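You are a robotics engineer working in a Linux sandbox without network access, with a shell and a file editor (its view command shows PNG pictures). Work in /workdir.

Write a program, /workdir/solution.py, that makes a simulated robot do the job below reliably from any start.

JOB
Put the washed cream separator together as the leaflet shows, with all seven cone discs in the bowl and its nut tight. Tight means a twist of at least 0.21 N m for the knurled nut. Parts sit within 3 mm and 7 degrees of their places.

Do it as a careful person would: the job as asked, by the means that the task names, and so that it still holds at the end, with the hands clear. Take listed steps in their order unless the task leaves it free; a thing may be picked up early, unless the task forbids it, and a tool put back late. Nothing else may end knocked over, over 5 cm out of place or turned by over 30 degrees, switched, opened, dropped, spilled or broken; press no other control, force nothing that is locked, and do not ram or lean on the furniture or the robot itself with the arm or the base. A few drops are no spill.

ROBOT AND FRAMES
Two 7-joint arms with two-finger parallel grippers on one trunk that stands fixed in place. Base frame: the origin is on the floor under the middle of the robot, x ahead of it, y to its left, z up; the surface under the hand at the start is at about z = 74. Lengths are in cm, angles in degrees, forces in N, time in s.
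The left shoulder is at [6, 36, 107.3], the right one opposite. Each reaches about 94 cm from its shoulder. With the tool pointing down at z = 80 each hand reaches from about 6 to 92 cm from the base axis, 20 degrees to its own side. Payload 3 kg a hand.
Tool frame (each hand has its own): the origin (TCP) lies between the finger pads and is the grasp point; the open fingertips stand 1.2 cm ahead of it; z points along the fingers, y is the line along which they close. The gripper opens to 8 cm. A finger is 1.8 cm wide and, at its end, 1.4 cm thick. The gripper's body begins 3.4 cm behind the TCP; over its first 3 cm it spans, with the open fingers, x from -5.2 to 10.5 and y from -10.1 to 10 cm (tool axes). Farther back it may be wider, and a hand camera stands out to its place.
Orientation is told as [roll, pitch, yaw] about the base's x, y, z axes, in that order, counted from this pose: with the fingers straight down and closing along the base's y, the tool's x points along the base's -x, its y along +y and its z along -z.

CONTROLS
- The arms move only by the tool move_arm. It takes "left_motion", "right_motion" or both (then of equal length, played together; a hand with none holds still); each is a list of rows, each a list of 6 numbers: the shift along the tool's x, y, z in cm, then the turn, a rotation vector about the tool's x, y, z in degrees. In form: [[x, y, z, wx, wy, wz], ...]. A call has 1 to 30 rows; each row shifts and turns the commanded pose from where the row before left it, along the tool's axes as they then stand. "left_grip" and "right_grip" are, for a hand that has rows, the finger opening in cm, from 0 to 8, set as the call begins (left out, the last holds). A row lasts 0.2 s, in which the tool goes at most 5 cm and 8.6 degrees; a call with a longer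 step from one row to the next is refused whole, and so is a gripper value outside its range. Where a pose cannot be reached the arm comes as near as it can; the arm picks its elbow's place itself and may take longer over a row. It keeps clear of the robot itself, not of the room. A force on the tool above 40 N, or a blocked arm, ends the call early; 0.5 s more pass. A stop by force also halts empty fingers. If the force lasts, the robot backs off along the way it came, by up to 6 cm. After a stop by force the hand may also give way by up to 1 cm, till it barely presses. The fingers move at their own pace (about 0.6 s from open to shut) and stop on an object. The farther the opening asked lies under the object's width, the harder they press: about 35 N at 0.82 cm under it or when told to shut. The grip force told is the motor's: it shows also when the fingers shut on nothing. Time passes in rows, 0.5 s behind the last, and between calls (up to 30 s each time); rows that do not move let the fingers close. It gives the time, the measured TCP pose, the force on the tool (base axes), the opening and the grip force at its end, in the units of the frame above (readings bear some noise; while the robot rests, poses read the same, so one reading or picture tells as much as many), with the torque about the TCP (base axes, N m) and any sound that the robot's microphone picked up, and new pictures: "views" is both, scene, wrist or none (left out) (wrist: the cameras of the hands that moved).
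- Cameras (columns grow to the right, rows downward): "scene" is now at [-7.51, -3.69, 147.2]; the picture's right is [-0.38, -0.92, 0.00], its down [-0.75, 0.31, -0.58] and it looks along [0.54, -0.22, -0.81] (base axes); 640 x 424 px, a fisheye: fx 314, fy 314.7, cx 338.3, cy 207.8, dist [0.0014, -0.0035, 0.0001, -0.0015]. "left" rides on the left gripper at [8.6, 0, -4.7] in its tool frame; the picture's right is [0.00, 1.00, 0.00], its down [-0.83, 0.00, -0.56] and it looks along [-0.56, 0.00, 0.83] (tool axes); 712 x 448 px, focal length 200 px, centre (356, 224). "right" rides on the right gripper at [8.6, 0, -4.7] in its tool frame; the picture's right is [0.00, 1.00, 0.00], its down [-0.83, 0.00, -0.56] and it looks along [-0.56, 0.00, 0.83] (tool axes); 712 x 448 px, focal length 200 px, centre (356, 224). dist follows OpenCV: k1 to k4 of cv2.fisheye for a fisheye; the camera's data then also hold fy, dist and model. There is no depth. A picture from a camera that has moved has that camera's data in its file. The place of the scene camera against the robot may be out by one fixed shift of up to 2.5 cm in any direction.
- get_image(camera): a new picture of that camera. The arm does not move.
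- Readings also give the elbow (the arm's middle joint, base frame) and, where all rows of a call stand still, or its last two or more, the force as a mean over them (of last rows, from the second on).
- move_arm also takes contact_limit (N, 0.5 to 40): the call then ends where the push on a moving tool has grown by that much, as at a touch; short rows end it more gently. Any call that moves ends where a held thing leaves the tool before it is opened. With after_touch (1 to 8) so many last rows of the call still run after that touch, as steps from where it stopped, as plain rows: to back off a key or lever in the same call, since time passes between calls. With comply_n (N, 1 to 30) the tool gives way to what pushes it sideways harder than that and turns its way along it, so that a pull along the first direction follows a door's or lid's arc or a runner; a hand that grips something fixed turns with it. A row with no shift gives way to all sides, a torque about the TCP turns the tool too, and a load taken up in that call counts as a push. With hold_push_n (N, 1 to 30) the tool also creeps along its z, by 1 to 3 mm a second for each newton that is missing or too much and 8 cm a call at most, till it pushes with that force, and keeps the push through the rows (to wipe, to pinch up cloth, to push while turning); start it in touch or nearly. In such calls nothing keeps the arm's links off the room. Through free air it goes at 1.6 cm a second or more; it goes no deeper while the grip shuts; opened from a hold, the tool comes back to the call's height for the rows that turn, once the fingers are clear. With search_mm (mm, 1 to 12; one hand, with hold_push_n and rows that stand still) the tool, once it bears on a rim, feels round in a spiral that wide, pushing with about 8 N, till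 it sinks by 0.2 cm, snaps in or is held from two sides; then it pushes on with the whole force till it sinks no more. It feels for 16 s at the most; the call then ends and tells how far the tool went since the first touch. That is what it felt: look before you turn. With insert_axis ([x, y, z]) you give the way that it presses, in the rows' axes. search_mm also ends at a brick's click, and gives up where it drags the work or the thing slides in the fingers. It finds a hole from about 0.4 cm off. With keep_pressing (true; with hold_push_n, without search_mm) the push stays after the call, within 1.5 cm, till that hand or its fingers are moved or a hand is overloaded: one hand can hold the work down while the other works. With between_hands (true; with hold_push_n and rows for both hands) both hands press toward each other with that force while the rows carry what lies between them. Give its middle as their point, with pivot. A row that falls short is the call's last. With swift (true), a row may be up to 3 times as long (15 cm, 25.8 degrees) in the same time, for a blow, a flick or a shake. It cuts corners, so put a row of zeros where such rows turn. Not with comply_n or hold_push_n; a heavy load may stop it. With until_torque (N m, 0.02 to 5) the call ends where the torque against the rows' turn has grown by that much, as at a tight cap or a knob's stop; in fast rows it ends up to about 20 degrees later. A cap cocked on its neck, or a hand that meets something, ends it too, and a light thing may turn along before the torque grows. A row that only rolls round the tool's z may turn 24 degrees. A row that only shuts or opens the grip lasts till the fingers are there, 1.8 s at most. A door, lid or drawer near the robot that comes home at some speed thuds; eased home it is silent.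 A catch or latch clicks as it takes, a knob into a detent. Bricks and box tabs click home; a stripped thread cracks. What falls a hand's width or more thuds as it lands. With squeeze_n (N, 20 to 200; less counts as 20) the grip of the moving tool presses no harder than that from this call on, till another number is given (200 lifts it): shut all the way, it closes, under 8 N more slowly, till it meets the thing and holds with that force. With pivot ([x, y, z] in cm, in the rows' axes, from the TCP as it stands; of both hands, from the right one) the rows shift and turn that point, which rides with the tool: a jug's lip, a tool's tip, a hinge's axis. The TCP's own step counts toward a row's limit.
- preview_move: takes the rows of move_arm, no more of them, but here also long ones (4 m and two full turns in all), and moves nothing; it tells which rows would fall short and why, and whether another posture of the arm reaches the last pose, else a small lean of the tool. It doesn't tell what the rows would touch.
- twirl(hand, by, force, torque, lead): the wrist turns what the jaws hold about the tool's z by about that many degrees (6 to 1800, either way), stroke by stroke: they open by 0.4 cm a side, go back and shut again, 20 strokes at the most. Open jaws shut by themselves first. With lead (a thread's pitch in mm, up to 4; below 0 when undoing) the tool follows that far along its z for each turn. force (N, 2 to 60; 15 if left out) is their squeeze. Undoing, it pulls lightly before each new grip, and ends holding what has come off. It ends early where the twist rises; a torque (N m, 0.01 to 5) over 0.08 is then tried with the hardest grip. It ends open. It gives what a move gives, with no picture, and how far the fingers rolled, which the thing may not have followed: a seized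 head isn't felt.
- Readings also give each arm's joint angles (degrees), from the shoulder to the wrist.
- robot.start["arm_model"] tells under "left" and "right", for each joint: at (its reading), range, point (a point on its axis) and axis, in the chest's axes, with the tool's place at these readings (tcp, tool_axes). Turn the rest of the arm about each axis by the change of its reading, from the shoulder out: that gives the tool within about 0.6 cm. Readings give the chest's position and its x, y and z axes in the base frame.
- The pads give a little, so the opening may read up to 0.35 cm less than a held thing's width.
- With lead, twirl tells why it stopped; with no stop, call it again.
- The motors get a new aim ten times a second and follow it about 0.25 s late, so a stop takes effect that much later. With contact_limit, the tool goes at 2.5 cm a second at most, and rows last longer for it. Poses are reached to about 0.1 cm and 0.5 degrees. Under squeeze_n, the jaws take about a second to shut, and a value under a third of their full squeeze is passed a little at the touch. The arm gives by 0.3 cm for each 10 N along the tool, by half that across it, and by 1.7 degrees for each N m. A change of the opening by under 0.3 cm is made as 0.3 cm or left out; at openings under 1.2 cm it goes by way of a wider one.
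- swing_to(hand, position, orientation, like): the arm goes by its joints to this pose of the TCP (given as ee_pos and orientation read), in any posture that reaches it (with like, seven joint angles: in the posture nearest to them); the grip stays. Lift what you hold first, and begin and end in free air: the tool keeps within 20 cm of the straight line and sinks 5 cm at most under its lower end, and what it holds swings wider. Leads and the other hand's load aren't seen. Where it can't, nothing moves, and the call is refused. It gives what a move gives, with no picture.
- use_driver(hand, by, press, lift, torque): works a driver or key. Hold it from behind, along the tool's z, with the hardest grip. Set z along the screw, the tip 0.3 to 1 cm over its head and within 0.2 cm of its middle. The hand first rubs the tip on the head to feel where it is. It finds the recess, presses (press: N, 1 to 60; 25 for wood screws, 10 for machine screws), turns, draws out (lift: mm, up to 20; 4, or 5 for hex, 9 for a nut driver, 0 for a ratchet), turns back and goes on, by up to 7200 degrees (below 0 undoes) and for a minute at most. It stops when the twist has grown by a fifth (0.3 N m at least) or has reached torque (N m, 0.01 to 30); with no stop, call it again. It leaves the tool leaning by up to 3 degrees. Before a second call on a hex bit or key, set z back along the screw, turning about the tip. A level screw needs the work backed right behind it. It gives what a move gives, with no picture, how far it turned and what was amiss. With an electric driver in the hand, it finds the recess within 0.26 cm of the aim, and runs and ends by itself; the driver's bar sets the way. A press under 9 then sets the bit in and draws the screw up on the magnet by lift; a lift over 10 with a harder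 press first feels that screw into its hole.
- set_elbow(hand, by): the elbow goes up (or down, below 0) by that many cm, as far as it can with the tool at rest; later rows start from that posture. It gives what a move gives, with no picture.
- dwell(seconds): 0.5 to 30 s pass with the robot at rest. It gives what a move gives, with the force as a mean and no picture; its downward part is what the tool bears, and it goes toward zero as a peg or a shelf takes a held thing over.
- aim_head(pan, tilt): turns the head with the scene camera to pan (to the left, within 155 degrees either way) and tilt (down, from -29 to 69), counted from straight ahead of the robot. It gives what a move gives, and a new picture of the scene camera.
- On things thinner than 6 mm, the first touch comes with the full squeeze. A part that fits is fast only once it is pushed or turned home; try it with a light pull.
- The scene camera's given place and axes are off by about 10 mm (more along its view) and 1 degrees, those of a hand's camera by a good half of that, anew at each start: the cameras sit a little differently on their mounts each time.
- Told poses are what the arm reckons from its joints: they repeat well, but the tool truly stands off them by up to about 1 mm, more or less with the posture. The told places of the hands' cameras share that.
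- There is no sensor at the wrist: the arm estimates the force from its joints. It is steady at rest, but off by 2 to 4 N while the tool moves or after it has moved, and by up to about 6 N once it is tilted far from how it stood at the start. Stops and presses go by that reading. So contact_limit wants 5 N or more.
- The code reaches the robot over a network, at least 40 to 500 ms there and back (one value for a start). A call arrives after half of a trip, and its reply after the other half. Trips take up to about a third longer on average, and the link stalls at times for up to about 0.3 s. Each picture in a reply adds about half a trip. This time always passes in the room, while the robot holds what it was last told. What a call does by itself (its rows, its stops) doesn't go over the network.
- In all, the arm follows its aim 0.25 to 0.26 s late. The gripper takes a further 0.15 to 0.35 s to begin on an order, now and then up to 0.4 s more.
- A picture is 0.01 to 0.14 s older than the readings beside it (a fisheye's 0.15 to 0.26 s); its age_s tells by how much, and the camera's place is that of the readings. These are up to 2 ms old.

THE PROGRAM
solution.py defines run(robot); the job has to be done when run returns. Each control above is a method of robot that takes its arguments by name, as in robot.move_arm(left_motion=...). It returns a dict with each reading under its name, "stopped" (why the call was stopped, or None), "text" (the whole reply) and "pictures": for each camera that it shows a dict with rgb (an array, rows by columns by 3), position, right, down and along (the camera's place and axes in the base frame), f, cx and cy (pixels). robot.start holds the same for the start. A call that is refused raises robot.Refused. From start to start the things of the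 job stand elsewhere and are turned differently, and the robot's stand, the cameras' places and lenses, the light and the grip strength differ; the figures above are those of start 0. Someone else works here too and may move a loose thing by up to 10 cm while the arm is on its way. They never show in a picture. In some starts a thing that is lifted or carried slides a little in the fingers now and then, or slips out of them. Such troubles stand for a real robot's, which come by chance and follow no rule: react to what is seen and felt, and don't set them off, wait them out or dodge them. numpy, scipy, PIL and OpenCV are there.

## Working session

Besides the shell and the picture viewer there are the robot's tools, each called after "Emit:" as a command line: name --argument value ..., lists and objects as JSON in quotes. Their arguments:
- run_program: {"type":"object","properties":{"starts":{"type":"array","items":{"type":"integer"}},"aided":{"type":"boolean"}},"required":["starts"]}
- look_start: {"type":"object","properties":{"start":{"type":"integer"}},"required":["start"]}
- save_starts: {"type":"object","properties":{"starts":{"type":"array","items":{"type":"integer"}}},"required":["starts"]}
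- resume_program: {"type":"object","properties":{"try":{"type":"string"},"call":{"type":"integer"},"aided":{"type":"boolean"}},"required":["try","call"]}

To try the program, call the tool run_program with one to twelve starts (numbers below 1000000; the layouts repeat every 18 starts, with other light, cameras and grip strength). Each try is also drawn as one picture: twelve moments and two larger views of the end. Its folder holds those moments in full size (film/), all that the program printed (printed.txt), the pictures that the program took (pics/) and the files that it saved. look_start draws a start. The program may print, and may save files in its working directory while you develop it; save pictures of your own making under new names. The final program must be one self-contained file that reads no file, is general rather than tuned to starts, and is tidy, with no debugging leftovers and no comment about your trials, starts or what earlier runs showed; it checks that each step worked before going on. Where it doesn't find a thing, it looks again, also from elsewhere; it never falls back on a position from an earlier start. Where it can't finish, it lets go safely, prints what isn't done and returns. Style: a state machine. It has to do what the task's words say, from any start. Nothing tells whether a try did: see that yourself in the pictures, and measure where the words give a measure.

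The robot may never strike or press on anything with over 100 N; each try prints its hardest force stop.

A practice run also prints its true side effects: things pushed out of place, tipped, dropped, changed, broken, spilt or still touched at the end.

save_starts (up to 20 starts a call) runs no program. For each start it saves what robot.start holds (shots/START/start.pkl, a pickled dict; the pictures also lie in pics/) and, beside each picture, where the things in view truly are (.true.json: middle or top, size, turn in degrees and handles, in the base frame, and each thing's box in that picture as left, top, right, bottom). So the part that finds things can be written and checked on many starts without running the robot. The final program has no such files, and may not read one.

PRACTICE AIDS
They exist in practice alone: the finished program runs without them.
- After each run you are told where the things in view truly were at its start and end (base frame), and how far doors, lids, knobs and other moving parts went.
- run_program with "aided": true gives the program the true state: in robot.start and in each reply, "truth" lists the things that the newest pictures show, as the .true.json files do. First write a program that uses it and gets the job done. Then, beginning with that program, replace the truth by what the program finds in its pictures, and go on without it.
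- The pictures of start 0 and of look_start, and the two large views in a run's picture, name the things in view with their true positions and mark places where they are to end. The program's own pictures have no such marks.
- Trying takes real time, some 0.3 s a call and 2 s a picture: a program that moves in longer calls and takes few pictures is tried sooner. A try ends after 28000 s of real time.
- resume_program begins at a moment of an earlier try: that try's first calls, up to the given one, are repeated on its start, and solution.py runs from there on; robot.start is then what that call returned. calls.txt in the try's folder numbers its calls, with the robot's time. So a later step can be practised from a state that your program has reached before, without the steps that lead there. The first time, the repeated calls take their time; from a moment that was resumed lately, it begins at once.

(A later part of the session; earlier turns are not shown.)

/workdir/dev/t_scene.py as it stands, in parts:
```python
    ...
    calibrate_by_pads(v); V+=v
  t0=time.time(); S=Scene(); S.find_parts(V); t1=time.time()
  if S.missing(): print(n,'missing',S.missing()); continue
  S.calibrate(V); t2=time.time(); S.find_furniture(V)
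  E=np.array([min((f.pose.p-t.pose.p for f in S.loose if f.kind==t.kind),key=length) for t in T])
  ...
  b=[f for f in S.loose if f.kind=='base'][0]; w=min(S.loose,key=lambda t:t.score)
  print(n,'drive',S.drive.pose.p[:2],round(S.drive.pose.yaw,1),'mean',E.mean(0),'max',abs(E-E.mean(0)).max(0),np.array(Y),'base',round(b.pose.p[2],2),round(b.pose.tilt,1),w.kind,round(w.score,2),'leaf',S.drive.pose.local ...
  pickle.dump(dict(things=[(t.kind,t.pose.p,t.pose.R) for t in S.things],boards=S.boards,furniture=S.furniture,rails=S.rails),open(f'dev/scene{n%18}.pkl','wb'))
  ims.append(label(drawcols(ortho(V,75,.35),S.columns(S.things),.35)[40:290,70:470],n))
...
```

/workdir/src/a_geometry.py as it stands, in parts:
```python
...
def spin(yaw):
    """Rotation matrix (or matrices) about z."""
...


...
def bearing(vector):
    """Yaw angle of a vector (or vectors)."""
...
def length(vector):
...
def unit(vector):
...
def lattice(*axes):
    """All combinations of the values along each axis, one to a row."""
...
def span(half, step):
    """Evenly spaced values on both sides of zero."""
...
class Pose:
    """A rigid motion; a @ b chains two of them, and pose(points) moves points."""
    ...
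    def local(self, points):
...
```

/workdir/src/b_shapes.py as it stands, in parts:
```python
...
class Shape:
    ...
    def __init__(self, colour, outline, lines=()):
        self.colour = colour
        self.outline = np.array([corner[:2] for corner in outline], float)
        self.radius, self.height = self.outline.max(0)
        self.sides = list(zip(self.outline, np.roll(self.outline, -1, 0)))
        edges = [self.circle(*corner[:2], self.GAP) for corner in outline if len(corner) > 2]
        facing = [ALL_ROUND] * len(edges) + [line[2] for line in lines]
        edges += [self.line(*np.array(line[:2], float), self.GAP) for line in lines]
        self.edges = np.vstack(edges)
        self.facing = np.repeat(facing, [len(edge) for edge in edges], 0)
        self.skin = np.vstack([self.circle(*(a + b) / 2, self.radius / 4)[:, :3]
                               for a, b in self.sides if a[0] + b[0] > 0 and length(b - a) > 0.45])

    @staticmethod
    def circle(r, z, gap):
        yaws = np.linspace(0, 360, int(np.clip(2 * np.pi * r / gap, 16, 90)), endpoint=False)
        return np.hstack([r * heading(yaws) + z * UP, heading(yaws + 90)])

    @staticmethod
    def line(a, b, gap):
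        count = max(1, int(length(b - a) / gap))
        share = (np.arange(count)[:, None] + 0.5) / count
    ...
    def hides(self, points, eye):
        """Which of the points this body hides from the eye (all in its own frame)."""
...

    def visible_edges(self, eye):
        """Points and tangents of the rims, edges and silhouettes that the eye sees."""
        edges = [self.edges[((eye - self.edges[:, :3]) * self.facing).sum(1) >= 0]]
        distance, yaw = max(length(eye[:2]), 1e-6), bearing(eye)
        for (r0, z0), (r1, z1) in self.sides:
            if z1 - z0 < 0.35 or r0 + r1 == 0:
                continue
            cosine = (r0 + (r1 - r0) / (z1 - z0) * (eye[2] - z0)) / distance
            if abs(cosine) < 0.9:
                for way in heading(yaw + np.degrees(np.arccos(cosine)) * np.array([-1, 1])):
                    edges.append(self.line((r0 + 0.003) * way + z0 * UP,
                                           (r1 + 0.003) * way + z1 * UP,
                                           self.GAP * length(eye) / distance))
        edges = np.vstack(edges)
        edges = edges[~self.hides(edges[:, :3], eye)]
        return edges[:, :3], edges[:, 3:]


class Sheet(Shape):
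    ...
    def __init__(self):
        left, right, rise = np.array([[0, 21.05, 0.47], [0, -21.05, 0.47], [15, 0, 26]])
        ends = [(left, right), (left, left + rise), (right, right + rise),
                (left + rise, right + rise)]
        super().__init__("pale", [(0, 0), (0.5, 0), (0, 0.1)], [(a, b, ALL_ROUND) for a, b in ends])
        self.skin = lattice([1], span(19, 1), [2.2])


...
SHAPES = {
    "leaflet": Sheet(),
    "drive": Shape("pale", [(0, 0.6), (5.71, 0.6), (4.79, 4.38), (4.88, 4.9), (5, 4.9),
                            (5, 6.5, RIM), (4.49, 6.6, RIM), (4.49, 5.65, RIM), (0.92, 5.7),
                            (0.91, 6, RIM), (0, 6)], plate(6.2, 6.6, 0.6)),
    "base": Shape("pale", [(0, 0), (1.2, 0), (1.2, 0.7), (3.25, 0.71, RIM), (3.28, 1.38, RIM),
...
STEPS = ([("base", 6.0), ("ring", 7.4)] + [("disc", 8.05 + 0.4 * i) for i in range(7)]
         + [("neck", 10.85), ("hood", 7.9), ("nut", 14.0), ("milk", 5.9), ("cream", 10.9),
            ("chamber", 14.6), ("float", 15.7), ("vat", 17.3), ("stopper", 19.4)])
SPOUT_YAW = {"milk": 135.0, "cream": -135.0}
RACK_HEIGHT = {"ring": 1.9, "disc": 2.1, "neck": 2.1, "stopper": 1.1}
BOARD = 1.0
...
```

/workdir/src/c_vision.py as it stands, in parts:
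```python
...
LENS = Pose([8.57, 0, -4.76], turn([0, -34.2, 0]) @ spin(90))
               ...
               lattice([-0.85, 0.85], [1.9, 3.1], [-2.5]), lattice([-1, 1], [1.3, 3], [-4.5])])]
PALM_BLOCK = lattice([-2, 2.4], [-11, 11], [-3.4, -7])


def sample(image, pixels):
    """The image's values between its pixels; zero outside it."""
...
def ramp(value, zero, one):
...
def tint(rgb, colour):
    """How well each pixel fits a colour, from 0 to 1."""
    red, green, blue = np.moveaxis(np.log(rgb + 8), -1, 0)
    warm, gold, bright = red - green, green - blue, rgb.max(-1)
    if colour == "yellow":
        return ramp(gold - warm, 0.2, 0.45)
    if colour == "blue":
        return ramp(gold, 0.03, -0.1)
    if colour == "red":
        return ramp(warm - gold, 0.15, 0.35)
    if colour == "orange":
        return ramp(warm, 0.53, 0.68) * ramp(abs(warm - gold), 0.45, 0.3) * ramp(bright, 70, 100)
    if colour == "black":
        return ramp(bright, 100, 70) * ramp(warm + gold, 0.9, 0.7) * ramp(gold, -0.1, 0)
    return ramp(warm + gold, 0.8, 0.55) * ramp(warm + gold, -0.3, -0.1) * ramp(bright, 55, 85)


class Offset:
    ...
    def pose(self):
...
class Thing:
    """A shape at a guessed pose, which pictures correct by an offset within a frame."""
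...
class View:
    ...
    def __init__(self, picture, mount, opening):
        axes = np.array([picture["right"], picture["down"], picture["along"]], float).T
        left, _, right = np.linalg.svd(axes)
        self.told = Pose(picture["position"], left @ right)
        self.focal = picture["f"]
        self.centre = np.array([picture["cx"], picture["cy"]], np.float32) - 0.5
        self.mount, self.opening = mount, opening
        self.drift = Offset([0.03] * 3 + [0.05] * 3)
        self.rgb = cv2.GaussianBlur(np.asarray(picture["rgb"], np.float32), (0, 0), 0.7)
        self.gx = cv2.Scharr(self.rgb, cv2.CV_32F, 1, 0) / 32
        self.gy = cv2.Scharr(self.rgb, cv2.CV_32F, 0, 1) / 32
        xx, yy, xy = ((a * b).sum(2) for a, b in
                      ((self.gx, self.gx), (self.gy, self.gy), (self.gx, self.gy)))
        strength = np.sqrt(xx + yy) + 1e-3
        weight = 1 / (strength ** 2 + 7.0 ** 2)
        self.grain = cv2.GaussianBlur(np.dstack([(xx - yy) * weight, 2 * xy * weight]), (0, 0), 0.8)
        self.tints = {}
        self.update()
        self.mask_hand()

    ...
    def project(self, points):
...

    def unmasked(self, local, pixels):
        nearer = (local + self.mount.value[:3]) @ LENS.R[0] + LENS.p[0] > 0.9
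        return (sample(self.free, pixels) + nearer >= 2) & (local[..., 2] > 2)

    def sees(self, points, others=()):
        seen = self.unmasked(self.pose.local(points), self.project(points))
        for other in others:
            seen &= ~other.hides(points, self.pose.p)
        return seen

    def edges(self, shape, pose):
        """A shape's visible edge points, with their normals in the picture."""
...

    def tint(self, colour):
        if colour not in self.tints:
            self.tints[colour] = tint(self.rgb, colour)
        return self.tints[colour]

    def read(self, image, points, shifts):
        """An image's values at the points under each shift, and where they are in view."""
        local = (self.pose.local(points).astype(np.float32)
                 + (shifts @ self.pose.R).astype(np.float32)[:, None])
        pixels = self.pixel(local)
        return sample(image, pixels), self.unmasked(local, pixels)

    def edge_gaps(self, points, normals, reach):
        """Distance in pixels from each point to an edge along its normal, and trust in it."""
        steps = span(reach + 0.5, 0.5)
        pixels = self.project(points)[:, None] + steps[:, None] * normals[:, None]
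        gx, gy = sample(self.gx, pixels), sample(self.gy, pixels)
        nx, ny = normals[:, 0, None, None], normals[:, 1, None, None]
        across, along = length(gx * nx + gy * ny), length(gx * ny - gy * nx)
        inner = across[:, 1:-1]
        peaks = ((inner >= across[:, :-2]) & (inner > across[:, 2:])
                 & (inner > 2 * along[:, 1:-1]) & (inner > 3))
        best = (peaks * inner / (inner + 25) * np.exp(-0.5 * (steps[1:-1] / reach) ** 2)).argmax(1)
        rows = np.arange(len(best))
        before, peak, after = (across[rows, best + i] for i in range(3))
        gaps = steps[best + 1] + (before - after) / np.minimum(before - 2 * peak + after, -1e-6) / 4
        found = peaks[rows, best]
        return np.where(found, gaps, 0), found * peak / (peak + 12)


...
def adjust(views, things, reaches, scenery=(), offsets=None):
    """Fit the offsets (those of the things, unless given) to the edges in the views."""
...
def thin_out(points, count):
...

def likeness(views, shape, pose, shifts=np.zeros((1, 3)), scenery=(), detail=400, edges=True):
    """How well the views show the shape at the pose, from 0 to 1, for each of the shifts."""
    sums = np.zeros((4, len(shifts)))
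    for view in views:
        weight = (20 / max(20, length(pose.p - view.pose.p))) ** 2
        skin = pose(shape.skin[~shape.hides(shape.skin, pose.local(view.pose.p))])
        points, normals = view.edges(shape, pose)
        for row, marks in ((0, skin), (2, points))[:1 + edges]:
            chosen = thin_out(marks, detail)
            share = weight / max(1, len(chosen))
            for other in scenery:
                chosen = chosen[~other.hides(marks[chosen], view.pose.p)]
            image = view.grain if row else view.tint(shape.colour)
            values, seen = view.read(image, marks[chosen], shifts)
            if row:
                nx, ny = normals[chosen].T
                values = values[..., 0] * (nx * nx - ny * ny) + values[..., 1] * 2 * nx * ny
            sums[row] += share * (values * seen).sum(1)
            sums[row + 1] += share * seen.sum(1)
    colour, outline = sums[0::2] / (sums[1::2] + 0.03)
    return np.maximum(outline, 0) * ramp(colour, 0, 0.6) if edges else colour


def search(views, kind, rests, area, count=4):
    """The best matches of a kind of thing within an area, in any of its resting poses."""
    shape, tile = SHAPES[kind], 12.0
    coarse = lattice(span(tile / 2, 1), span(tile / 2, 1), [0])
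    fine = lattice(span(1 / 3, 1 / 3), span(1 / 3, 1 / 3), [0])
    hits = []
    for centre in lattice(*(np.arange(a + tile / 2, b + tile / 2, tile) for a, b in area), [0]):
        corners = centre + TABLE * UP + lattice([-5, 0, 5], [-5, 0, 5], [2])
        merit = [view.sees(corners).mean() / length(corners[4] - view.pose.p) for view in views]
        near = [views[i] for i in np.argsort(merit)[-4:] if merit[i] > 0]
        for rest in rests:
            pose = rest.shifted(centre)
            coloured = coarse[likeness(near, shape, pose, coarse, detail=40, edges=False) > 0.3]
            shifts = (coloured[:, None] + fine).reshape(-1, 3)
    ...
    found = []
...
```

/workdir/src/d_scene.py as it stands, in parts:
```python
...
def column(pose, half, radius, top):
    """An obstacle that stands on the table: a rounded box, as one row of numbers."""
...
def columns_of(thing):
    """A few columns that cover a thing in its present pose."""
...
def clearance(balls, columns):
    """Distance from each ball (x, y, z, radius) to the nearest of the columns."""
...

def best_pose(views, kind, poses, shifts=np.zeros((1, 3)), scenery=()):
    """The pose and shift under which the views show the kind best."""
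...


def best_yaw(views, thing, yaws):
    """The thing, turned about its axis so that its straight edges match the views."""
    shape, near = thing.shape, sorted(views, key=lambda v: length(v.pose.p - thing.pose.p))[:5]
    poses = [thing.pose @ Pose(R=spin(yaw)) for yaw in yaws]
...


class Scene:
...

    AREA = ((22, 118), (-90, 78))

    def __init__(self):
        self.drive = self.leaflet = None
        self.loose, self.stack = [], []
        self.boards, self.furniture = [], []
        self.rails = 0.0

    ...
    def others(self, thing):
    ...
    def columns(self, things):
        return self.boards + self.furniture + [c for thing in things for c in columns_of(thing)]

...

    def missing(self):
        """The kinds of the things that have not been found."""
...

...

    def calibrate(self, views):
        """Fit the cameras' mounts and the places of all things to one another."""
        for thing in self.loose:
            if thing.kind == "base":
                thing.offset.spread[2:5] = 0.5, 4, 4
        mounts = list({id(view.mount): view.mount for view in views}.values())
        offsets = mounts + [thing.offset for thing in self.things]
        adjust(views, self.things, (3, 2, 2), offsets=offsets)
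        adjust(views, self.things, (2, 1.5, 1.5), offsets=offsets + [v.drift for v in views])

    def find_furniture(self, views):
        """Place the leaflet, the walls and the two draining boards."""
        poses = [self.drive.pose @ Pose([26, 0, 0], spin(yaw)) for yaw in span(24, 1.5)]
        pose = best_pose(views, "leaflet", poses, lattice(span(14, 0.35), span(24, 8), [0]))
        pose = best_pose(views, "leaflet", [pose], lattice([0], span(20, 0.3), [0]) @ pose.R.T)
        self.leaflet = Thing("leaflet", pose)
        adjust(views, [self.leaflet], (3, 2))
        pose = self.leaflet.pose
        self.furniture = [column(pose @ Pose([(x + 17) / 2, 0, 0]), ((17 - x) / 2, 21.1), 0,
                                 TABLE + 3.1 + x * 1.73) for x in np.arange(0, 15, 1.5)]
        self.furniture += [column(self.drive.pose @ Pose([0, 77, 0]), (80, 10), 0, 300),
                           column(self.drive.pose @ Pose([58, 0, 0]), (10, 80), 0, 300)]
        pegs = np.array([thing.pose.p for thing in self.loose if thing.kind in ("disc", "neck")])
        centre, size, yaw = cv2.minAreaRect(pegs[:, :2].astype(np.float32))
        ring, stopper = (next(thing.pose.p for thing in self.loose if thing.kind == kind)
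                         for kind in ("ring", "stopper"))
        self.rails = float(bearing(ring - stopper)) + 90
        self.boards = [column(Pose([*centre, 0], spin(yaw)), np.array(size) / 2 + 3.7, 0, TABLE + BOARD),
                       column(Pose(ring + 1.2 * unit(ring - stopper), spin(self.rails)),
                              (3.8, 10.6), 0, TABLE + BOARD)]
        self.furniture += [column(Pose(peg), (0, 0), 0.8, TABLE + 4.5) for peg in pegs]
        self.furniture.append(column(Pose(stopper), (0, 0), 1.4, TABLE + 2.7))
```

View /workdir/pics/m.png

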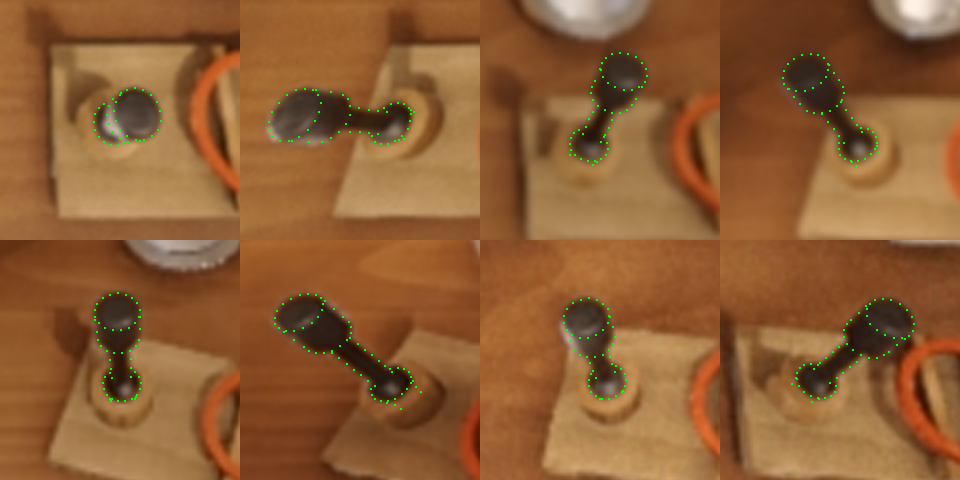

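```bash
cd /workdir && python3 - <<'E'
s=open('src/b_shapes.py').read()
a=s.index('        self.skin = np.vstack'); b=s.index('    @staticmethod')
s=s[:a]+'''        self.skin = np.vstack([self.band(a, b) for a, b in self.sides
                               if a[0] + b[0] > 0 and length(b - a) > 0.45])

    def band(self, a, b):
        """Points round the middle of one side of the outline, with their normals."""
        points, tangents = np.hsplit(self.circle(*(a + b) / 2, self.radius / 4), 2)
        dr, dz = unit(b - a)
        return np.hstack([points, dz * np.cross(tangents, UP) - dr * UP])

'''+s[b:]
s=s.replace('''    def visible_edges(self, eye):''','''    def visible_skin(self, eye):
        """Points of the surface that face the eye squarely enough to show their colour."""
        points, normals = np.hsplit(self.skin, 2)
        points = points[(unit(eye - points) * normals).sum(1) > 0.4]
        return points[~self.hides(points, eye)]

    def visible_edges(self, eye):''')
s=s.replace("lattice([1], span(19, 1), [2.2])","lattice([1], span(19, 1), [2.2], [-0.87], [0], [0.5])")
open('src/b_shapes.py','w').write(s)
s=open('src/c_vision.py').read()
s=s.replace("ramp(bright, 100, 70) * ramp(warm + gold, 0.9, 0.7)","ramp(bright, 125, 90) * ramp(warm + gold, 0.9, 0.65)")
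s=s.replace('''    def tint(self, colour):
        if colour not in self.tints:
            self.tints[colour] = tint(self.rgb, colour)
        return self.tints[colour]''','''    def tint(self, colour, widened):
        if colour not in self.tints:
            exact = tint(self.rgb, colour)
            self.tints[colour] = exact, cv2.dilate(exact, np.ones((5, 5), np.uint8))
        return self.tints[colour][widened]''')
a=s.index('def likeness'); b=s.index('def search')
s=s[:a]+'''def mean_over_views(views, pose, shifts, scenery, detail, marks_in):
    """Weighted mean of the evidence at a shape's marks, for each of the shifts."""
    total, count = np.zeros((2, len(shifts)))
    for view in views:
        points, image, factors = marks_in(view)
        chosen = thin_out(points, detail)
        weight = (20 / max(20, length(pose.p - view.pose.p))) ** 2 / max(1, len(chosen))
        for other in scenery:
            chosen = chosen[~other.hides(points[chosen], view.pose.p)]
        values, seen = view.read(image, points[chosen], shifts)
        if factors is not None:
            values = values[..., 0] * factors[0][chosen] + values[..., 1] * factors[1][chosen]
        total += weight * (values * seen).sum(1)
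        count += weight * seen.sum(1)
    return total / (count + 0.03)


def colour_match(views, shape, pose, shifts=NO_SHIFT, scenery=(), widened=False):
    def marks_in(view):
        skin = shape.visible_skin(pose.local(view.pose.p))
        return pose(skin), view.tint(shape.colour, widened), None

    return mean_over_views(views, pose, shifts, scenery, 30, marks_in)


def likeness(views, shape, pose, shifts=NO_SHIFT, scenery=(), detail=400):
    """How well the views show the shape at the pose, from 0 to 1, for each of the shifts."""
    def marks_in(view):
        points, normals = view.edges(shape, pose)
        nx, ny = normals.T.astype(np.float32)
        return points, view.grain, (nx * nx - ny * ny, 2 * nx * ny)

    outline = mean_over_views(views, pose, shifts, scenery, detail, marks_in)
    return np.maximum(outline, 0) * ramp(colour_match(views, shape, pose, shifts, scenery), 0, 0.6)


'''+s[b:]
s=s.replace("coarse[likeness(near, shape, pose, coarse, detail=40, edges=False) > 0.3]","coarse[colour_match(near, shape, pose, coarse, widened=True) > 0.4]")
s=s.replace("PALM_BLOCK = lattice([-2, 2.4], [-11, 11], [-3.4, -7])\n","PALM_BLOCK = lattice([-2, 2.4], [-11, 11], [-3.4, -7])\nNO_SHIFT = np.zeros((1, 3))\n")
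# faster projection
a=s.index('    def unmasked'); b=s.index('    def sees')
s=s[:a]+s[b:]
s=s.replace("        seen = self.unmasked(self.pose.local(points), self.project(points))\n","        seen = self.read(self.free, points, NO_SHIFT)[1][0]\n")
a=s.index('        local = (self.pose.local(points).astype'); b=s.index('    def edge_gaps')
s=s[:a]+'''        x, y, depth = (a + b[:, None] for a, b in zip(self.pose.local(points).T.astype(np.float32),
                                                      (shifts @ self.pose.R).T.astype(np.float32)))
        scale = self.focal / np.maximum(depth, 0.5)
        pixels = np.stack([x * scale + self.centre[0], y * scale + self.centre[1]], -1)
        _, by_y, by_depth = LENS.R[0].astype(np.float32)
        before_fingers = by_y * y + by_depth * depth > 0.9 - float(LENS(self.mount.value[:3])[0])
        seen = (sample(self.free, pixels) + before_fingers >= 2) & (depth > 2)
        return sample(image, pixels), seen

'''+s[b:]
s=s.replace('self.focal = picture["f"]','self.focal = float(picture["f"])')
open('src/c_vision.py','w').write(s)
s=open('src/d_scene.py').read()
s=s.replace("shifts=np.zeros((1, 3))","shifts=NO_SHIFT")
s=s.replace('''    AREA = ((22, 118), (-90, 78))

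''','')
a=s.index('    def missing'); b=s.index('    def calibrate')
s=s[:a]+'''    def table_area(self):
        corners = self.drive.pose(lattice([-24, 40], [-66, 66], [0]))
        return list(zip(corners.min(0), corners.max(0) - 1))[:2]

    def missing(self):
        """The kinds of the parts that have not been found."""
        wanted = [kind for kind, _ in STEPS]
        for thing in self.loose + self.stack:
            wanted.remove(thing.kind)
        return wanted

    def find_drive(self, views):
        found = search(views, "drive", [Pose(TABLE * UP)], ((30, 90), (-54, 42)))
        if found and found[0].score > 0.4:
            self.drive = best_yaw(views, found[0], span(42, 3))

    def find_parts(self, views):
        """Find the loose parts; where two claim one place, the better match wins."""
        self.loose, candidates = [], []
        for kind in dict.fromkeys(self.missing()):
            heights = [RACK_HEIGHT[kind]] if kind in RACK_HEIGHT else [0, BOARD]
            rests = [Pose((TABLE + z) * UP) for z in heights[:1 + (SHAPES[kind].radius < 4)]]
            candidates += search(views, kind, rests, self.table_area(), 10 if kind == "disc" else 4)
        for thing in sorted(candidates, key=lambda thing: -thing.score):
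            if thing.score > 0.2 and thing.kind in self.missing() and self.has_room_for(thing):
                spout = thing.kind in SPOUT_YAW
                self.loose.append(best_yaw(views, thing, span(180, 3)) if spout else thing)

    def has_room_for(self, thing):
        return all(length((thing.middle - other.middle)[:2])
                   > 0.7 * (thing.shape.radius + other.shape.radius) for other in self.things)

'''+s[b:]
open('src/d_scene.py','w').write(s)
E
sed -i 's/S=Scene(); S.find_parts(V)/S=Scene(); S.find_drive(V); S.find_parts(V)/' dev/t_scene.py; export OMP_NUM_THREADS=1; python3 dev/t_scene.py
```

```text
17 drive [55.92 -6.8 ] -0.0 mean [-0.07  0.22  0.01] max [0.07 0.12 0.03] [-0.26 -0.3 ] base 74.03 0.6 disc 0.47 leaf [25.52 -0.9 ] -6 [11.  1.  1.]
18 drive [65.87 -7.  ] -0.0 mean [-0.12  0.02  0.  ] max [0.08 0.08 0.02] [0.14 0.13] base 73.98 0.2 stopper 0.44 leaf [23.85 13.75] -2 [11.  1.  1.]
21 drive [51.2  -1.88] -0.2 mean [-0.06 -0.04  0.01] max [0.32 0.29 0.06] [-0.7  -0.21] base 74.07 0.2 nut 0.48 leaf [23.68  3.22] 0 [11.  1.  1.]
22 drive [ 66.   -11.78] -0.5 mean [ 0.05 -0.13  0.08] max [0.45 0.47 0.91] [ 0.31 -0.47] base 74.17 0.9 stopper 0.26 leaf [23.65  1.31] -8 [11.  1.  1.]
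24 drive [70.94  3.33] 0.1 mean [-0.05  0.32 -0.  ] max [0.09 0.08 0.03] [-0.16 -0.2 ] base 73.98 1.1 stopper 0.4 leaf [25.04  1.12] -2 [11.  1.  1.]
26 drive [71.07 -2.07] -0.1 mean [ 0.12 -0.06 -0.  ] max [0.08 0.05 0.03] [-0.84 -0.15] base 74.03 0.6 stopper 0.35 leaf [25.21  8.26] 1 [11.  1.  1.]
27 drive [ 65.84 -16.99] -0.0 mean [-0.14  0.01  0.  ] max [0.07 0.11 0.02] [ 0.13 -0.09] base 74.02 0.3 disc 0.39 leaf [26.66  4.28] 2 [11.  1.  1.]
29 drive [66.05  2.76] 0.0 mean [ 0.02 -0.17  0.03] max [0.17 0.21 0.33] [0.24 0.01] base 74.06 3.5 base 0.35 leaf [26.1  -0.55] 1 [11.  1.  1.]
30 drive [ 60.99 -17.11] 0.2 mean [-0.12 -0.27  0.01] max [0.27 0.25 0.06] [-0.51 -0.29] base 75.07 0.4 base 0.4 leaf [23.77 -1.95] -1 [10.  1.  1.]
31 drive [ 50.87 -17.3 ] 0.1 mean [-0.25 -0.25  0.01] max [0.27 0.08 0.15] [0.58 0.58] base 74.16 0.4 disc 0.41 leaf [26.72 -4.34] -1 [11.  1.  1.]
32 drive [ 56.07 -11.99] -0.0 mean [0.1  0.02 0.01] max [0.07 0.12 0.12] [0.49 0.05] base 74.13 0.6 nut 0.4 leaf [24.34  1.15] -1 [11.  1.  1.]
34 drive [55.86 -7.13] 0.1 mean [-0.12 -0.09  0.03] max [0.22 0.48 0.48] [0.21 0.34] base 74.21 4.6 nut 0.32 leaf [23.23  8.25] 0 [10.  1.  1.]
```

Emit:
run_program --starts '[19,20,23,25,28,33]' --aided true

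```text
start 19: the program ran to its end; ended at 8 s after 4 calls; force stops 0; side effects: none; picture: runs/014_start19/film.png
truly, at the start (base frame, cm): bowl base middle [45.5, -3.4, 78.6], turned 160.0 degrees; rubber ring middle [67.6, 22.8, 76.1], turned -99.0 degrees; cone disc middle [52.8, 32.0, 77.0], turned -89.0 degrees; cone disc middle [52.9, 24.8, 77.0], turned -89.0 degrees; cone disc middle [53.0, 17.6, 77.0], turned -89.0 degrees; cone disc middle [53.1, 10.4, 77.0], turned -89.0 degrees; cone disc middle [45.2, 31.9, 77.0], turned -89.0 degrees; cone disc middle [45.3, 24.7, 77.0], turned -89.0 degrees; cone disc middle [45.4, 17.5, 77.0], turned -89.0 degrees; necked disc middle [45.5, 10.3, 77.4], turned -89.0 degrees; bowl hood middle [63.7, 40.6, 77.0], turned -91.0 degrees; milk spout middle [62.7, -20.6, 76.8], turned -139.0 degrees; cream spout middle [48.4, -20.9, 76.2], turned -123.0 degrees; float chamber middle [57.7, -37.7, 75.7], turned 90.0 degrees; float middle [69.7, -2.1, 74.8], turned 68.0 degrees; milk vat middle [74.0, -42.3, 77.1], turned -112.0 degrees
truly, at the end (base frame, cm): bowl base middle [45.5, -3.4, 78.6], turned 160.0 degrees; rubber ring middle [67.6, 22.8, 76.1], turned -99.0 degrees; cone disc middle [52.8, 32.0, 77.0], turned -89.0 degrees; cone disc middle [52.9, 24.8, 77.0], turned -89.0 degrees; cone disc middle [53.0, 17.6, 77.0], turned -89.0 degrees; cone disc middle [53.1, 10.4, 77.0], turned -89.0 degrees; cone disc middle [45.2, 31.9, 77.0], turned -89.0 degrees; cone disc middle [45.3, 24.7, 77.0], turned -89.0 degrees; cone disc middle [45.4, 17.5, 77.0], turned -89.0 degrees; necked disc middle [45.5, 10.3, 77.4], turned -89.0 degrees; bowl hood middle [63.7, 40.6, 77.0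], turned -91.0 degrees; milk spout middle [62.7, -20.6, 76.8], turned -139.0 degrees; cream spout middle [48.4, -20.9, 76.2], turned -123.0 degrees; float chamber middle [57.7, -37.7, 75.7], turned 90.0 degrees; float middle [69.7, -2.1, 74.8], turned 68.0 degrees; milk vat middle [74.0, -42.3, 77.1], turned -112.0 degrees

start 20: the program ran to its end; ended at 9 s after 4 calls; force stops 0; side effects: none; picture: runs/014_start20/film.png
truly, at the start (base frame, cm): bowl base middle [54.6, -5.7, 78.6], turned 171.0 degrees; rubber ring middle [78.6, 19.3, 76.1], turned -64.0 degrees; cone disc middle [64.2, 33.7, 77.0], turned -89.0 degrees; cone disc middle [64.4, 26.5, 77.0], turned -89.0 degrees; cone disc middle [64.6, 19.3, 77.0], turned -89.0 degrees; cone disc middle [64.7, 12.1, 77.0], turned -89.0 degrees; cone disc middle [56.6, 33.6, 77.0], turned -89.0 degrees; cone disc middle [56.8, 26.4, 77.0], turned -89.0 degrees; cone disc middle [57.0, 19.2, 77.0], turned -89.0 degrees; necked disc middle [57.1, 12.0, 77.4], turned -89.0 degrees; bowl hood middle [57.9, 44.5, 77.0], turned -35.0 degrees; milk spout middle [78.3, -21.1, 76.8], turned 76.0 degrees; cream spout middle [59.5, -25.4, 76.2], turned -140.0 degrees; float chamber middle [61.9, -47.6, 75.7], turned 88.0 degrees; float middle [47.8, 9.9, 74.8], turned 87.0 degrees; milk vat middle [78.6, -42.3, 77.1], turned 79.0 degrees
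truly, at the end (base frame, cm): bowl base middle [54.6, -5.7, 78.6], turned 171.0 degrees; rubber ring middle [78.6, 19.3, 76.1], turned -64.0 degrees; cone disc middle [64.2, 33.7, 77.0], turned -89.0 degrees; cone disc middle [64.4, 26.5, 77.0], turned -89.0 degrees; cone disc middle [64.6, 19.3, 77.0], turned -89.0 degrees; cone disc middle [64.7, 12.1, 77.0], turned -89.0 degrees; cone disc middle [56.6, 33.6, 77.0], turned -89.0 degrees; cone disc middle [56.8, 26.4, 77.0], turned -89.0 degrees; cone disc middle [57.0, 19.2, 77.0], turned -89.0 degrees; necked disc middle [57.1, 12.0, 77.4], turned -89.0 degrees; bowl hood middle [57.9, 44.5, 77.0], turned -35.0 degrees; milk spout middle [78.3, -21.1, 76.8], turned 76.0 degrees; cream spout middle [59.5, -25.4, 76.2], turned -140.0 degrees; float chamber middle [61.9, -47.6, 75.7], turned 88.0 degrees; float middle [47.8, 9.9, 74.8], turned 87.0 degrees; milk vat middle [78.6, -42.3, 77.1], turned 79.0 degrees

start 23: the program ran to its end; ended at 8 s after 4 calls; force stops 0; side effects: none; picture: runs/014_start23/film.png
truly, at the start (base frame, cm): bowl base middle [83.5, 7.4, 78.6], turned -4.0 degrees; rubber ring middle [74.2, 21.7, 76.1], turned -89.0 degrees; cone disc middle [61.6, 33.2, 77.0], turned -87.0 degrees; cone disc middle [62.0, 26.1, 77.0], turned -87.0 degrees; cone disc middle [62.4, 18.9, 77.0], turned -87.0 degrees; cone disc middle [62.8, 11.7, 77.0], turned -87.0 degrees; cone disc middle [54.0, 32.8, 77.0], turned -87.0 degrees; cone disc middle [54.4, 25.6, 77.0], turned -87.0 degrees; cone disc middle [54.8, 18.4, 77.0], turned -87.0 degrees; necked disc middle [55.2, 11.3, 77.4], turned -87.0 degrees; bowl hood middle [83.0, 41.9, 77.0], turned -72.0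 degrees; milk spout middle [77.5, -13.3, 76.8], turned -107.0 degrees; cream spout middle [59.2, -26.1, 76.2], turned 81.0 degrees; float chamber middle [55.9, -42.9, 75.7], turned 74.0 degrees; float middle [47.8, -25.7, 74.8], turned 161.0 degrees; milk vat middle [75.0, -34.8, 77.1], turned -3.0 degrees
truly, at the end (base frame, cm): bowl base middle [83.5, 7.4, 78.6], turned -4.0 degrees; rubber ring middle [74.2, 21.7, 76.1], turned -89.0 degrees; cone disc middle [61.6, 33.2, 77.0], turned -87.0 degrees; cone disc middle [62.0, 26.1, 77.0], turned -87.0 degrees; cone disc middle [62.4, 18.9, 77.0], turned -87.0 degrees; cone disc middle [62.8, 11.7, 77.0], turned -87.0 degrees; cone disc middle [54.0, 32.8, 77.0], turned -87.0 degrees; cone disc middle [54.4, 25.6, 77.0], turned -87.0 degrees; cone disc middle [54.8, 18.4, 77.0], turned -87.0 degrees; necked disc middle [55.2, 11.3, 77.4], turned -87.0 degrees; bowl hood middle [83.0, 41.9, 77.0], turned -72.0 degrees; milk spout middle [77.5, -13.3, 76.8], turned -107.0 degrees; cream spout middle [59.2, -26.1, 76.2], turned 81.0 degrees; float chamber middle [55.9, -42.9, 75.7], turned 74.0 degrees; float middle [47.8, -25.7, 74.8], turned 161.0 degrees; milk vat middle [75.0, -34.8, 77.1], turned -3.0 degrees

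start 25: the program ran to its end; ended at 8 s after 4 calls; force stops 0; side effects: none; picture: runs/014_start25/film.png
truly, at the start (base frame, cm): bowl base middle [80.1, -9.1, 78.6], turned -82.0 degrees; rubber ring middle [76.3, 20.0, 76.1], turned -96.0 degrees; cone disc middle [65.1, 30.8, 77.0], turned -92.0 degrees; cone disc middle [64.8, 23.6, 77.0], turned -92.0 degrees; cone disc middle [64.5, 16.4, 77.0], turned -92.0 degrees; cone disc middle [64.2, 9.2, 77.0], turned -92.0 degrees; cone disc middle [57.5, 31.1, 77.0], turned -92.0 degrees; cone disc middle [57.2, 23.9, 77.0], turned -92.0 degrees; cone disc middle [56.9, 16.7, 77.0], turned -92.0 degrees; necked disc middle [56.6, 9.5, 77.4], turned -92.0 degrees; bowl hood middle [73.1, 42.2, 77.0], turned -158.0 degrees; milk spout middle [75.9, -22.3, 76.8], turned 168.0 degrees; cream spout middle [52.5, -20.6, 76.2], turned -156.0 degrees; float chamber middle [56.6, -50.8, 75.7], turned 160.0 degrees; float middle [52.2, -7.1, 74.8], turned -9.0 degrees; milk vat middle [77.1, -43.8, 77.1], turned -86.0 degrees
truly, at the end (base frame, cm): bowl base middle [80.1, -9.1, 78.6], turned -82.0 degrees; rubber ring middle [76.3, 20.0, 76.1], turned -96.0 degrees; cone disc middle [65.1, 30.8, 77.0], turned -92.0 degrees; cone disc middle [64.8, 23.6, 77.0], turned -92.0 degrees; cone disc middle [64.5, 16.4, 77.0], turned -92.0 degrees; cone disc middle [64.2, 9.2, 77.0], turned -92.0 degrees; cone disc middle [57.5, 31.1, 77.0], turned -92.0 degrees; cone disc middle [57.2, 23.9, 77.0], turned -92.0 degrees; cone disc middle [56.9, 16.7, 77.0], turned -92.0 degrees; necked disc middle [56.6, 9.5, 77.4], turned -92.0 degrees; bowl hood middle [73.1, 42.2, 77.0], turned -158.0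 degrees; milk spout middle [75.9, -22.3, 76.8], turned 168.0 degrees; cream spout middle [52.5, -20.6, 76.2], turned -156.0 degrees; float chamber middle [56.6, -50.8, 75.7], turned 160.0 degrees; float middle [52.2, -7.1, 74.8], turned -9.0 degrees; milk vat middle [77.1, -43.8, 77.1], turned -86.0 degrees

start 28: the program ran to its end; ended at 11 s after 4 calls; force stops 0; side effects: none; picture: runs/014_start28/film.png
truly, at the start (base frame, cm): bowl base middle [66.6, -8.2, 78.6], turned -89.0 degrees; rubber ring middle [62.3, 18.6, 76.1], turned -95.0 degrees; cone disc middle [46.1, 29.2, 77.0], turned -90.0 degrees; cone disc middle [46.1, 22.0, 77.0], turned -90.0 degrees; cone disc middle [46.0, 14.8, 77.0], turned -90.0 degrees; cone disc middle [46.0, 7.6, 77.0], turned -90.0 degrees; cone disc middle [38.5, 29.3, 77.0], turned -90.0 degrees; cone disc middle [38.5, 22.1, 77.0], turned -90.0 degrees; cone disc middle [38.4, 14.9, 77.0], turned -90.0 degrees; necked disc middle [38.4, 7.7, 77.4], turned -90.0 degrees; bowl hood middle [50.5, 38.7, 77.0], turned 66.0 degrees; milk spout middle [66.1, -27.3, 76.8], turned -70.0 degrees; cream spout middle [45.3, -28.2, 76.2], turned -116.0 degrees; float chamber middle [34.7, -45.5, 75.7], turned -4.0 degrees; float middle [38.5, -11.1, 74.8], turned 87.0 degrees; milk vat middle [52.9, -49.1, 77.1], turned 152.0 degrees
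truly, at the end (base frame, cm): bowl base middle [66.6, -8.2, 78.6], turned -89.0 degrees; rubber ring middle [62.3, 18.6, 76.1], turned -95.0 degrees; cone disc middle [46.1, 29.2, 77.0], turned -90.0 degrees; cone disc middle [46.1, 22.0, 77.0], turned -90.0 degrees; cone disc middle [46.0, 14.8, 77.0], turned -90.0 degrees; cone disc middle [46.0, 7.6, 77.0], turned -90.0 degrees; cone disc middle [38.5, 29.3, 77.0], turned -90.0 degrees; cone disc middle [38.5, 22.1, 77.0], turned -90.0 degrees; cone disc middle [38.4, 14.9, 77.0], turned -90.0 degrees; necked disc middle [38.4, 7.7, 77.4], turned -90.0 degrees; bowl hood middle [50.5, 38.7, 77.0], turned 66.0 degrees; milk spout middle [66.1, -27.3, 76.8], turned -70.0 degrees; cream spout middle [45.3, -28.2, 76.2], turned -116.0 degrees; float chamber middle [34.7, -45.5, 75.7], turned -4.0 degrees; float middle [38.5, -11.1, 74.8], turned 87.0 degrees; milk vat middle [52.9, -49.1, 77.1], turned 152.0 degrees

start 33: the program ran to its end; ended at 9 s after 4 calls; force stops 0; side effects: none; picture: runs/014_start33/film.png
truly, at the start (base frame, cm): bowl base middle [66.3, -2.8, 78.6], turned 75.0 degrees; rubber ring middle [58.9, 7.4, 76.1], turned -90.0 degrees; cone disc middle [41.5, 23.2, 77.0], turned -70.0 degrees; cone disc middle [43.9, 16.5, 77.0], turned -70.0 degrees; cone disc middle [46.4, 9.7, 77.0], turned -70.0 degrees; cone disc middle [48.8, 2.9, 77.0], turned -70.0 degrees; cone disc middle [34.3, 20.7, 77.0], turned -70.0 degrees; cone disc middle [36.8, 13.9, 77.0], turned -70.0 degrees; cone disc middle [39.2, 7.1, 77.0], turned -70.0 degrees; necked disc middle [41.6, 0.3, 77.4], turned -70.0 degrees; bowl hood middle [76.5, 21.4, 77.0], turned 67.0 degrees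; milk spout middle [55.6, -40.8, 76.8], turned -165.0 degrees; cream spout middle [39.1, -37.6, 76.2], turned -86.0 degrees; float chamber middle [40.4, -62.3, 75.7], turned 76.0 degrees; float middle [35.4, -9.0, 74.8], turned 130.0 degrees; milk vat middle [64.1, -61.8, 77.1], turned -22.0 degrees
truly, at the end (base frame, cm): bowl base middle [66.3, -2.8, 78.6], turned 75.0 degrees; rubber ring middle [58.9, 7.4, 76.1], turned -90.0 degrees; cone disc middle [41.5, 23.2, 77.0], turned -70.0 degrees; cone disc middle [43.9, 16.5, 77.0], turned -70.0 degrees; cone disc middle [46.4, 9.7, 77.0], turned -70.0 degrees; cone disc middle [48.8, 2.9, 77.0], turned -70.0 degrees; cone disc middle [34.3, 20.7, 77.0], turned -70.0 degrees; cone disc middle [36.8, 13.9, 77.0], turned -70.0 degrees; cone disc middle [39.2, 7.1, 77.0], turned -70.0 degrees; necked disc middle [41.6, 0.3, 77.4], turned -70.0 degrees; bowl hood middle [76.5, 21.4, 77.0], turned 67.0 degrees; milk spout middle [55.6, -40.8, 76.8], turned -165.0 degrees; cream spout middle [39.1, -37.6, 76.2], turned -86.0 degrees; float chamber middle [40.4, -62.3, 75.7], turned 76.0 degrees; float middle [35.4, -9.0, 74.8], turned 130.0 degrees; milk vat middle [64.1, -61.8, 77.1], turned -22.0 degrees
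```

```bash
cd /workdir && python3 - <<'E'
s=open('src/d_scene.py').read()
a=s.index('    def find_parts'); b=s.index('    def has_room_for')
s=s[:a]+'''    def find_parts(self, views):
        """Find the parts on the draining boards, and from them the boards; then the rest."""
        self.loose = []
        self.take_matches(views, RACK_HEIGHT.items())
        if not set(self.missing()) & set(RACK_HEIGHT):
            self.place_boards()
            kinds = self.missing()
            self.take_matches(views, [(kind, 0) for kind in kinds]
                              + [(kind, BOARD) for kind in kinds if SHAPES[kind].radius < 4])

    def take_matches(self, views, rests):
        """Search for kinds at their heights; where two claim one place, the better match wins."""
        matches = [thing for kind, height in rests
                   for thing in search(views, kind, [Pose((TABLE + height) * UP)],
                                       self.table_area(), 10 if kind == "disc" else 4)
                   if height != BOARD or self.over_board(thing.pose.p)]
        for thing in sorted(matches, key=lambda thing: -thing.score):
            if thing.score > 0.2 and thing.kind in self.missing() and self.has_room_for(thing):
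                spout = thing.kind in SPOUT_YAW
                self.loose.append(best_yaw(views, thing, span(180, 3)) if spout else thing)

    def over_board(self, point):
        return clearance(np.array([[*point[:2], TABLE, 0]]), self.boards)[0] < 0.5

'''+s[b:]
a=s.index('    def calibrate'); 
s=s[:a]+'''    def calibrate(self, views):
        """Fit the cameras' mounts and the places of all things to one another."""
        mounts = list({id(view.mount): view.mount for view in views}.values())
        for drifts in ([], [view.drift for view in views]):
            offsets = mounts + drifts + [thing.offset for thing in self.things]
            adjust(views, self.things, (3, 2, 1.5, 1.5), offsets=offsets)
            self.loose = [refit(nearest_views(views, thing.pose.p), thing, 0.5, self.others(thing))
                          for thing in self.loose]

    def place_boards(self):
        pegs = np.array([thing.pose.p for thing in self.loose if thing.kind in ("disc", "neck")])
        centre, size, yaw = cv2.minAreaRect(pegs[:, :2].astype(np.float32))
        ring, stopper = (next(thing.pose.p for thing in self.loose if thing.kind == kind)
                         for kind in ("ring", "stopper"))
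        self.rails = float(bearing(ring - stopper)) + 90
        large = Pose([*centre, 0], spin(yaw))
        small = Pose(ring + 1.2 * unit(ring - stopper), spin(self.rails))
        self.boards = [column(large, np.array(size) / 2 + 3.7, 0, TABLE + BOARD),
                       column(small, (3.8, 10.6), 0, TABLE + BOARD)]
        self.pegs = [column(Pose(peg), (0, 0), 0.8, TABLE + 4.5) for peg in pegs]
        self.pegs += [column(Pose(stopper), (0, 0), 1.4, TABLE + 2.7),
                      column(small @ Pose([0, -6.4, 0]), (0, 0), 0.7, TABLE + 2.3)]

    def find_furniture(self, views):
        """Place the leaflet and the two walls beside the table."""
        poses = [self.drive.pose @ Pose([26, 0, 0], spin(yaw)) for yaw in span(24, 1.5)]
        pose = best_pose(views, "leaflet", poses, lattice(span(14, 0.35), span(24, 8), [0]))
        pose = best_pose(views, "leaflet", [pose], lattice([0], span(20, 0.3), [0]) @ pose.R.T)
        self.furniture = [column(pose @ Pose([(x + 17) / 2, 0, 0]), ((17 - x) / 2, 21.1), 0,
                                 TABLE + 3.1 + x * 1.73) for x in np.arange(0, 15, 1.5)]
        self.furniture += [column(self.drive.pose @ Pose([0, 77, 0]), (80, 10), 0, 300),
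                           column(self.drive.pose @ Pose([58, 0, 0]), (10, 80), 0, 300)]


'''
s=s.replace('''        self.drive = self.leaflet = None
''','''        self.drive = None
''').replace("self.boards, self.furniture = [], []","self.boards, self.pegs, self.furniture = [], [], []")
s=s.replace("        return self.boards + self.furniture + [c for thing in things for c in columns_of(thing)]","        fixed = self.boards + self.pegs + self.furniture\n        return fixed + [row for thing in things for row in columns_of(thing)]")
s=s.replace('''def best_yaw(''','''def nearest_views(views, point, count=5):
    seeing = [view for view in views if view.sees(point + lattice([-2, 2], [-2, 2], [2])).any()]
    return sorted(seeing, key=lambda view: length(view.pose.p - point))[:count]


def refit(views, thing, reach, scenery):
    """The thing as the views show it, within a reach of where it was believed to be."""
    pose = thing.pose
    for half, step in ((reach, 0.15), (0.15, 0.05)):
        shifts = lattice(span(half, step), span(half, step), [0])
        pose = best_pose(views, thing.kind, [pose], shifts, scenery)
    tippy = thing.kind == "base" or pose.tilt > 3
    found = Thing(thing.kind, pose, (1, 1, 0.3, 4, 4, 5) if tippy else thing.offset.spread)
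    adjust(views, [found], (3, 2, 2, 1.5) if tippy else (2, 1.5, 1.5), scenery)
    found.score = likeness(views, found.shape, found.pose, scenery=scenery)[0]
    return found


def best_yaw(''')
s=s.replace("sorted(views, key=lambda v: length(v.pose.p - thing.pose.p))[:5]","nearest_views(views, thing.pose.p)")
open('src/d_scene.py','w').write(s)
s=open('dev/t_scene.py').read()
s=s.replace(",'leaf',S.drive.pose.local(S.leaflet.pose.p)[:2],round(S.leaflet.pose.yaw)","").replace("'max',abs(E-E.mean(0)).max(0)","'max',T[abs(E-E.mean(0)).max(1).argmax()].kind,abs(E-E.mean(0)).max(0)").replace("boards=S.boards,","boards=S.boards,pegs=S.pegs,").replace("S.calibrate(V);","S.calibrate(V);S.calibrate(V);")
open('dev/t_scene.py','w').write(s)
E
export OMP_NUM_THREADS=1; (python3 dev/t_scene.py 17 18 19 20 21 22 23 24 25 > /tmp/o1 2>&1 &  python3 dev/t_scene.py 26 27 28 29 30 31 32 33 34 > /tmp/o2 2>&1; wait); cat /tmp/o1 /tmp/o2
```

```text
17 drive [55.88 -6.74] -0.1 mean [-0.12  0.22  0.02] max vat [0.09 0.17 0.06] [-0.34 -0.33] base 74.08 0.3 base 0.54 [12.  8.  1.]
18 drive [65.91 -7.05] -0.0 mean [-0.08 -0.03  0.01] max disc [0.08 0.09 0.03] [0.18 0.05] base 74.0 0.3 stopper 0.5 [12.  8.  1.]
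21 drive [51.04 -1.95] 0.3 mean [-0.    0.02  0.02] max chamber [0.11 0.09 0.05] [-0.44  0.23] base 74.06 0.4 stopper 0.56 [12.  8.  1.]
22 drive [ 65.99 -12.  ] -0.0 mean [ 0.01 -0.05  0.02] max chamber [0.08 0.17 0.11] [ 0.48 -0.35] base 74.12 1.0 stopper 0.41 [12.  7.  1.]
24 drive [70.93  3.26] 0.1 mean [-0.06  0.26  0.  ] max hood [0.08 0.09 0.05] [-0.19  0.07] base 74.0 1.0 stopper 0.45 [12.  7.  1.]
19 drive [55.91 -2.1 ] -0.0 mean [-0.06 -0.09  0.02] max hood [0.05 0.08 0.04] [0.09 0.08] base 74.05 0.1 stopper 0.56 [12.  8.  1.]
20 drive [65.95 -2.14] 0.1 mean [-0.05 -0.13  0.  ] max chamber [0.08 0.08 0.04] [-0.14  0.12] base 74.0 0.1 stopper 0.47 [13.  8.  1.]
23 drive [65.92 -2.08] 0.0 mean [-0.07 -0.08 -0.  ] max base [0.07 0.05 0.04] [0.32 0.09] base 73.97 0.6 stopper 0.49 [11.  8.  1.]
25 drive [66.   -7.04] -0.0 mean [-0.01 -0.06 -0.01] max float [0.06 0.1  0.03] [-0.09 -0.15] base 73.98 0.4 stopper 0.43 [10.  6.  1.]
26 drive [71.02 -2.05] -0.0 mean [ 0.07 -0.04 -0.  ] max base [0.09 0.07 0.05] [-0.8  -0.42] base 74.02 0.6 stopper 0.39 [11.  7.  1.]
27 drive [ 65.89 -16.96] 0.0 mean [-0.09  0.05  0.01] max vat [0.06 0.08 0.03] [ 0.35 -0.14] base 74.01 0.2 stopper 0.5 [12.  8.  1.]
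29 drive [65.97  2.73] 0.0 mean [-0.   -0.23  0.03] max base [0.07 0.26 0.41] [ 0.32 -0.03] base 74.14 4.5 base 0.45 [11.  7.  1.]
30 drive [ 60.99 -17.32] -0.0 mean [-0.01 -0.31  0.02] max chamber [0.09 0.06 0.04] [-0.63 -0.34] base 75.06 0.1 stopper 0.51 [11.  8.  1.]
31 drive [ 50.84 -17.3 ] 0.0 mean [-0.15 -0.28  0.  ] max vat [0.07 0.07 0.02] [0.45 0.42] base 74.01 0.2 base 0.54 [11.  8.  1.]
32 drive [ 56.11 -12.01] -0.0 mean [ 0.14 -0.    0.02] max float [0.09 0.12 0.11] [0.31 0.06] base 74.13 0.5 stopper 0.47 [12.  8.  1.]
34 drive [55.92 -7.02] 0.0 mean [-0.06 -0.06  0.03] max base [0.22 0.52 0.45] [0.22 0.29] base 74.19 6.3 nut 0.49 [12.  8.  1.]
28 drive [50.95 -6.99] -0.1 mean [-0.04 -0.02  0.  ] max hood [0.07 0.1  0.05] [ 0.3  -0.51] base 74.01 0.5 nut 0.5 [12.  7.  1.]
33 drive [ 50.88 -17.13] -0.1 mean [-0.11 -0.13  0.01] max neck [0.06 0.06 0.02] [-0.08 -0.45] base 74.04 0.1 disc 0.54 [12.  6.  1.]
```

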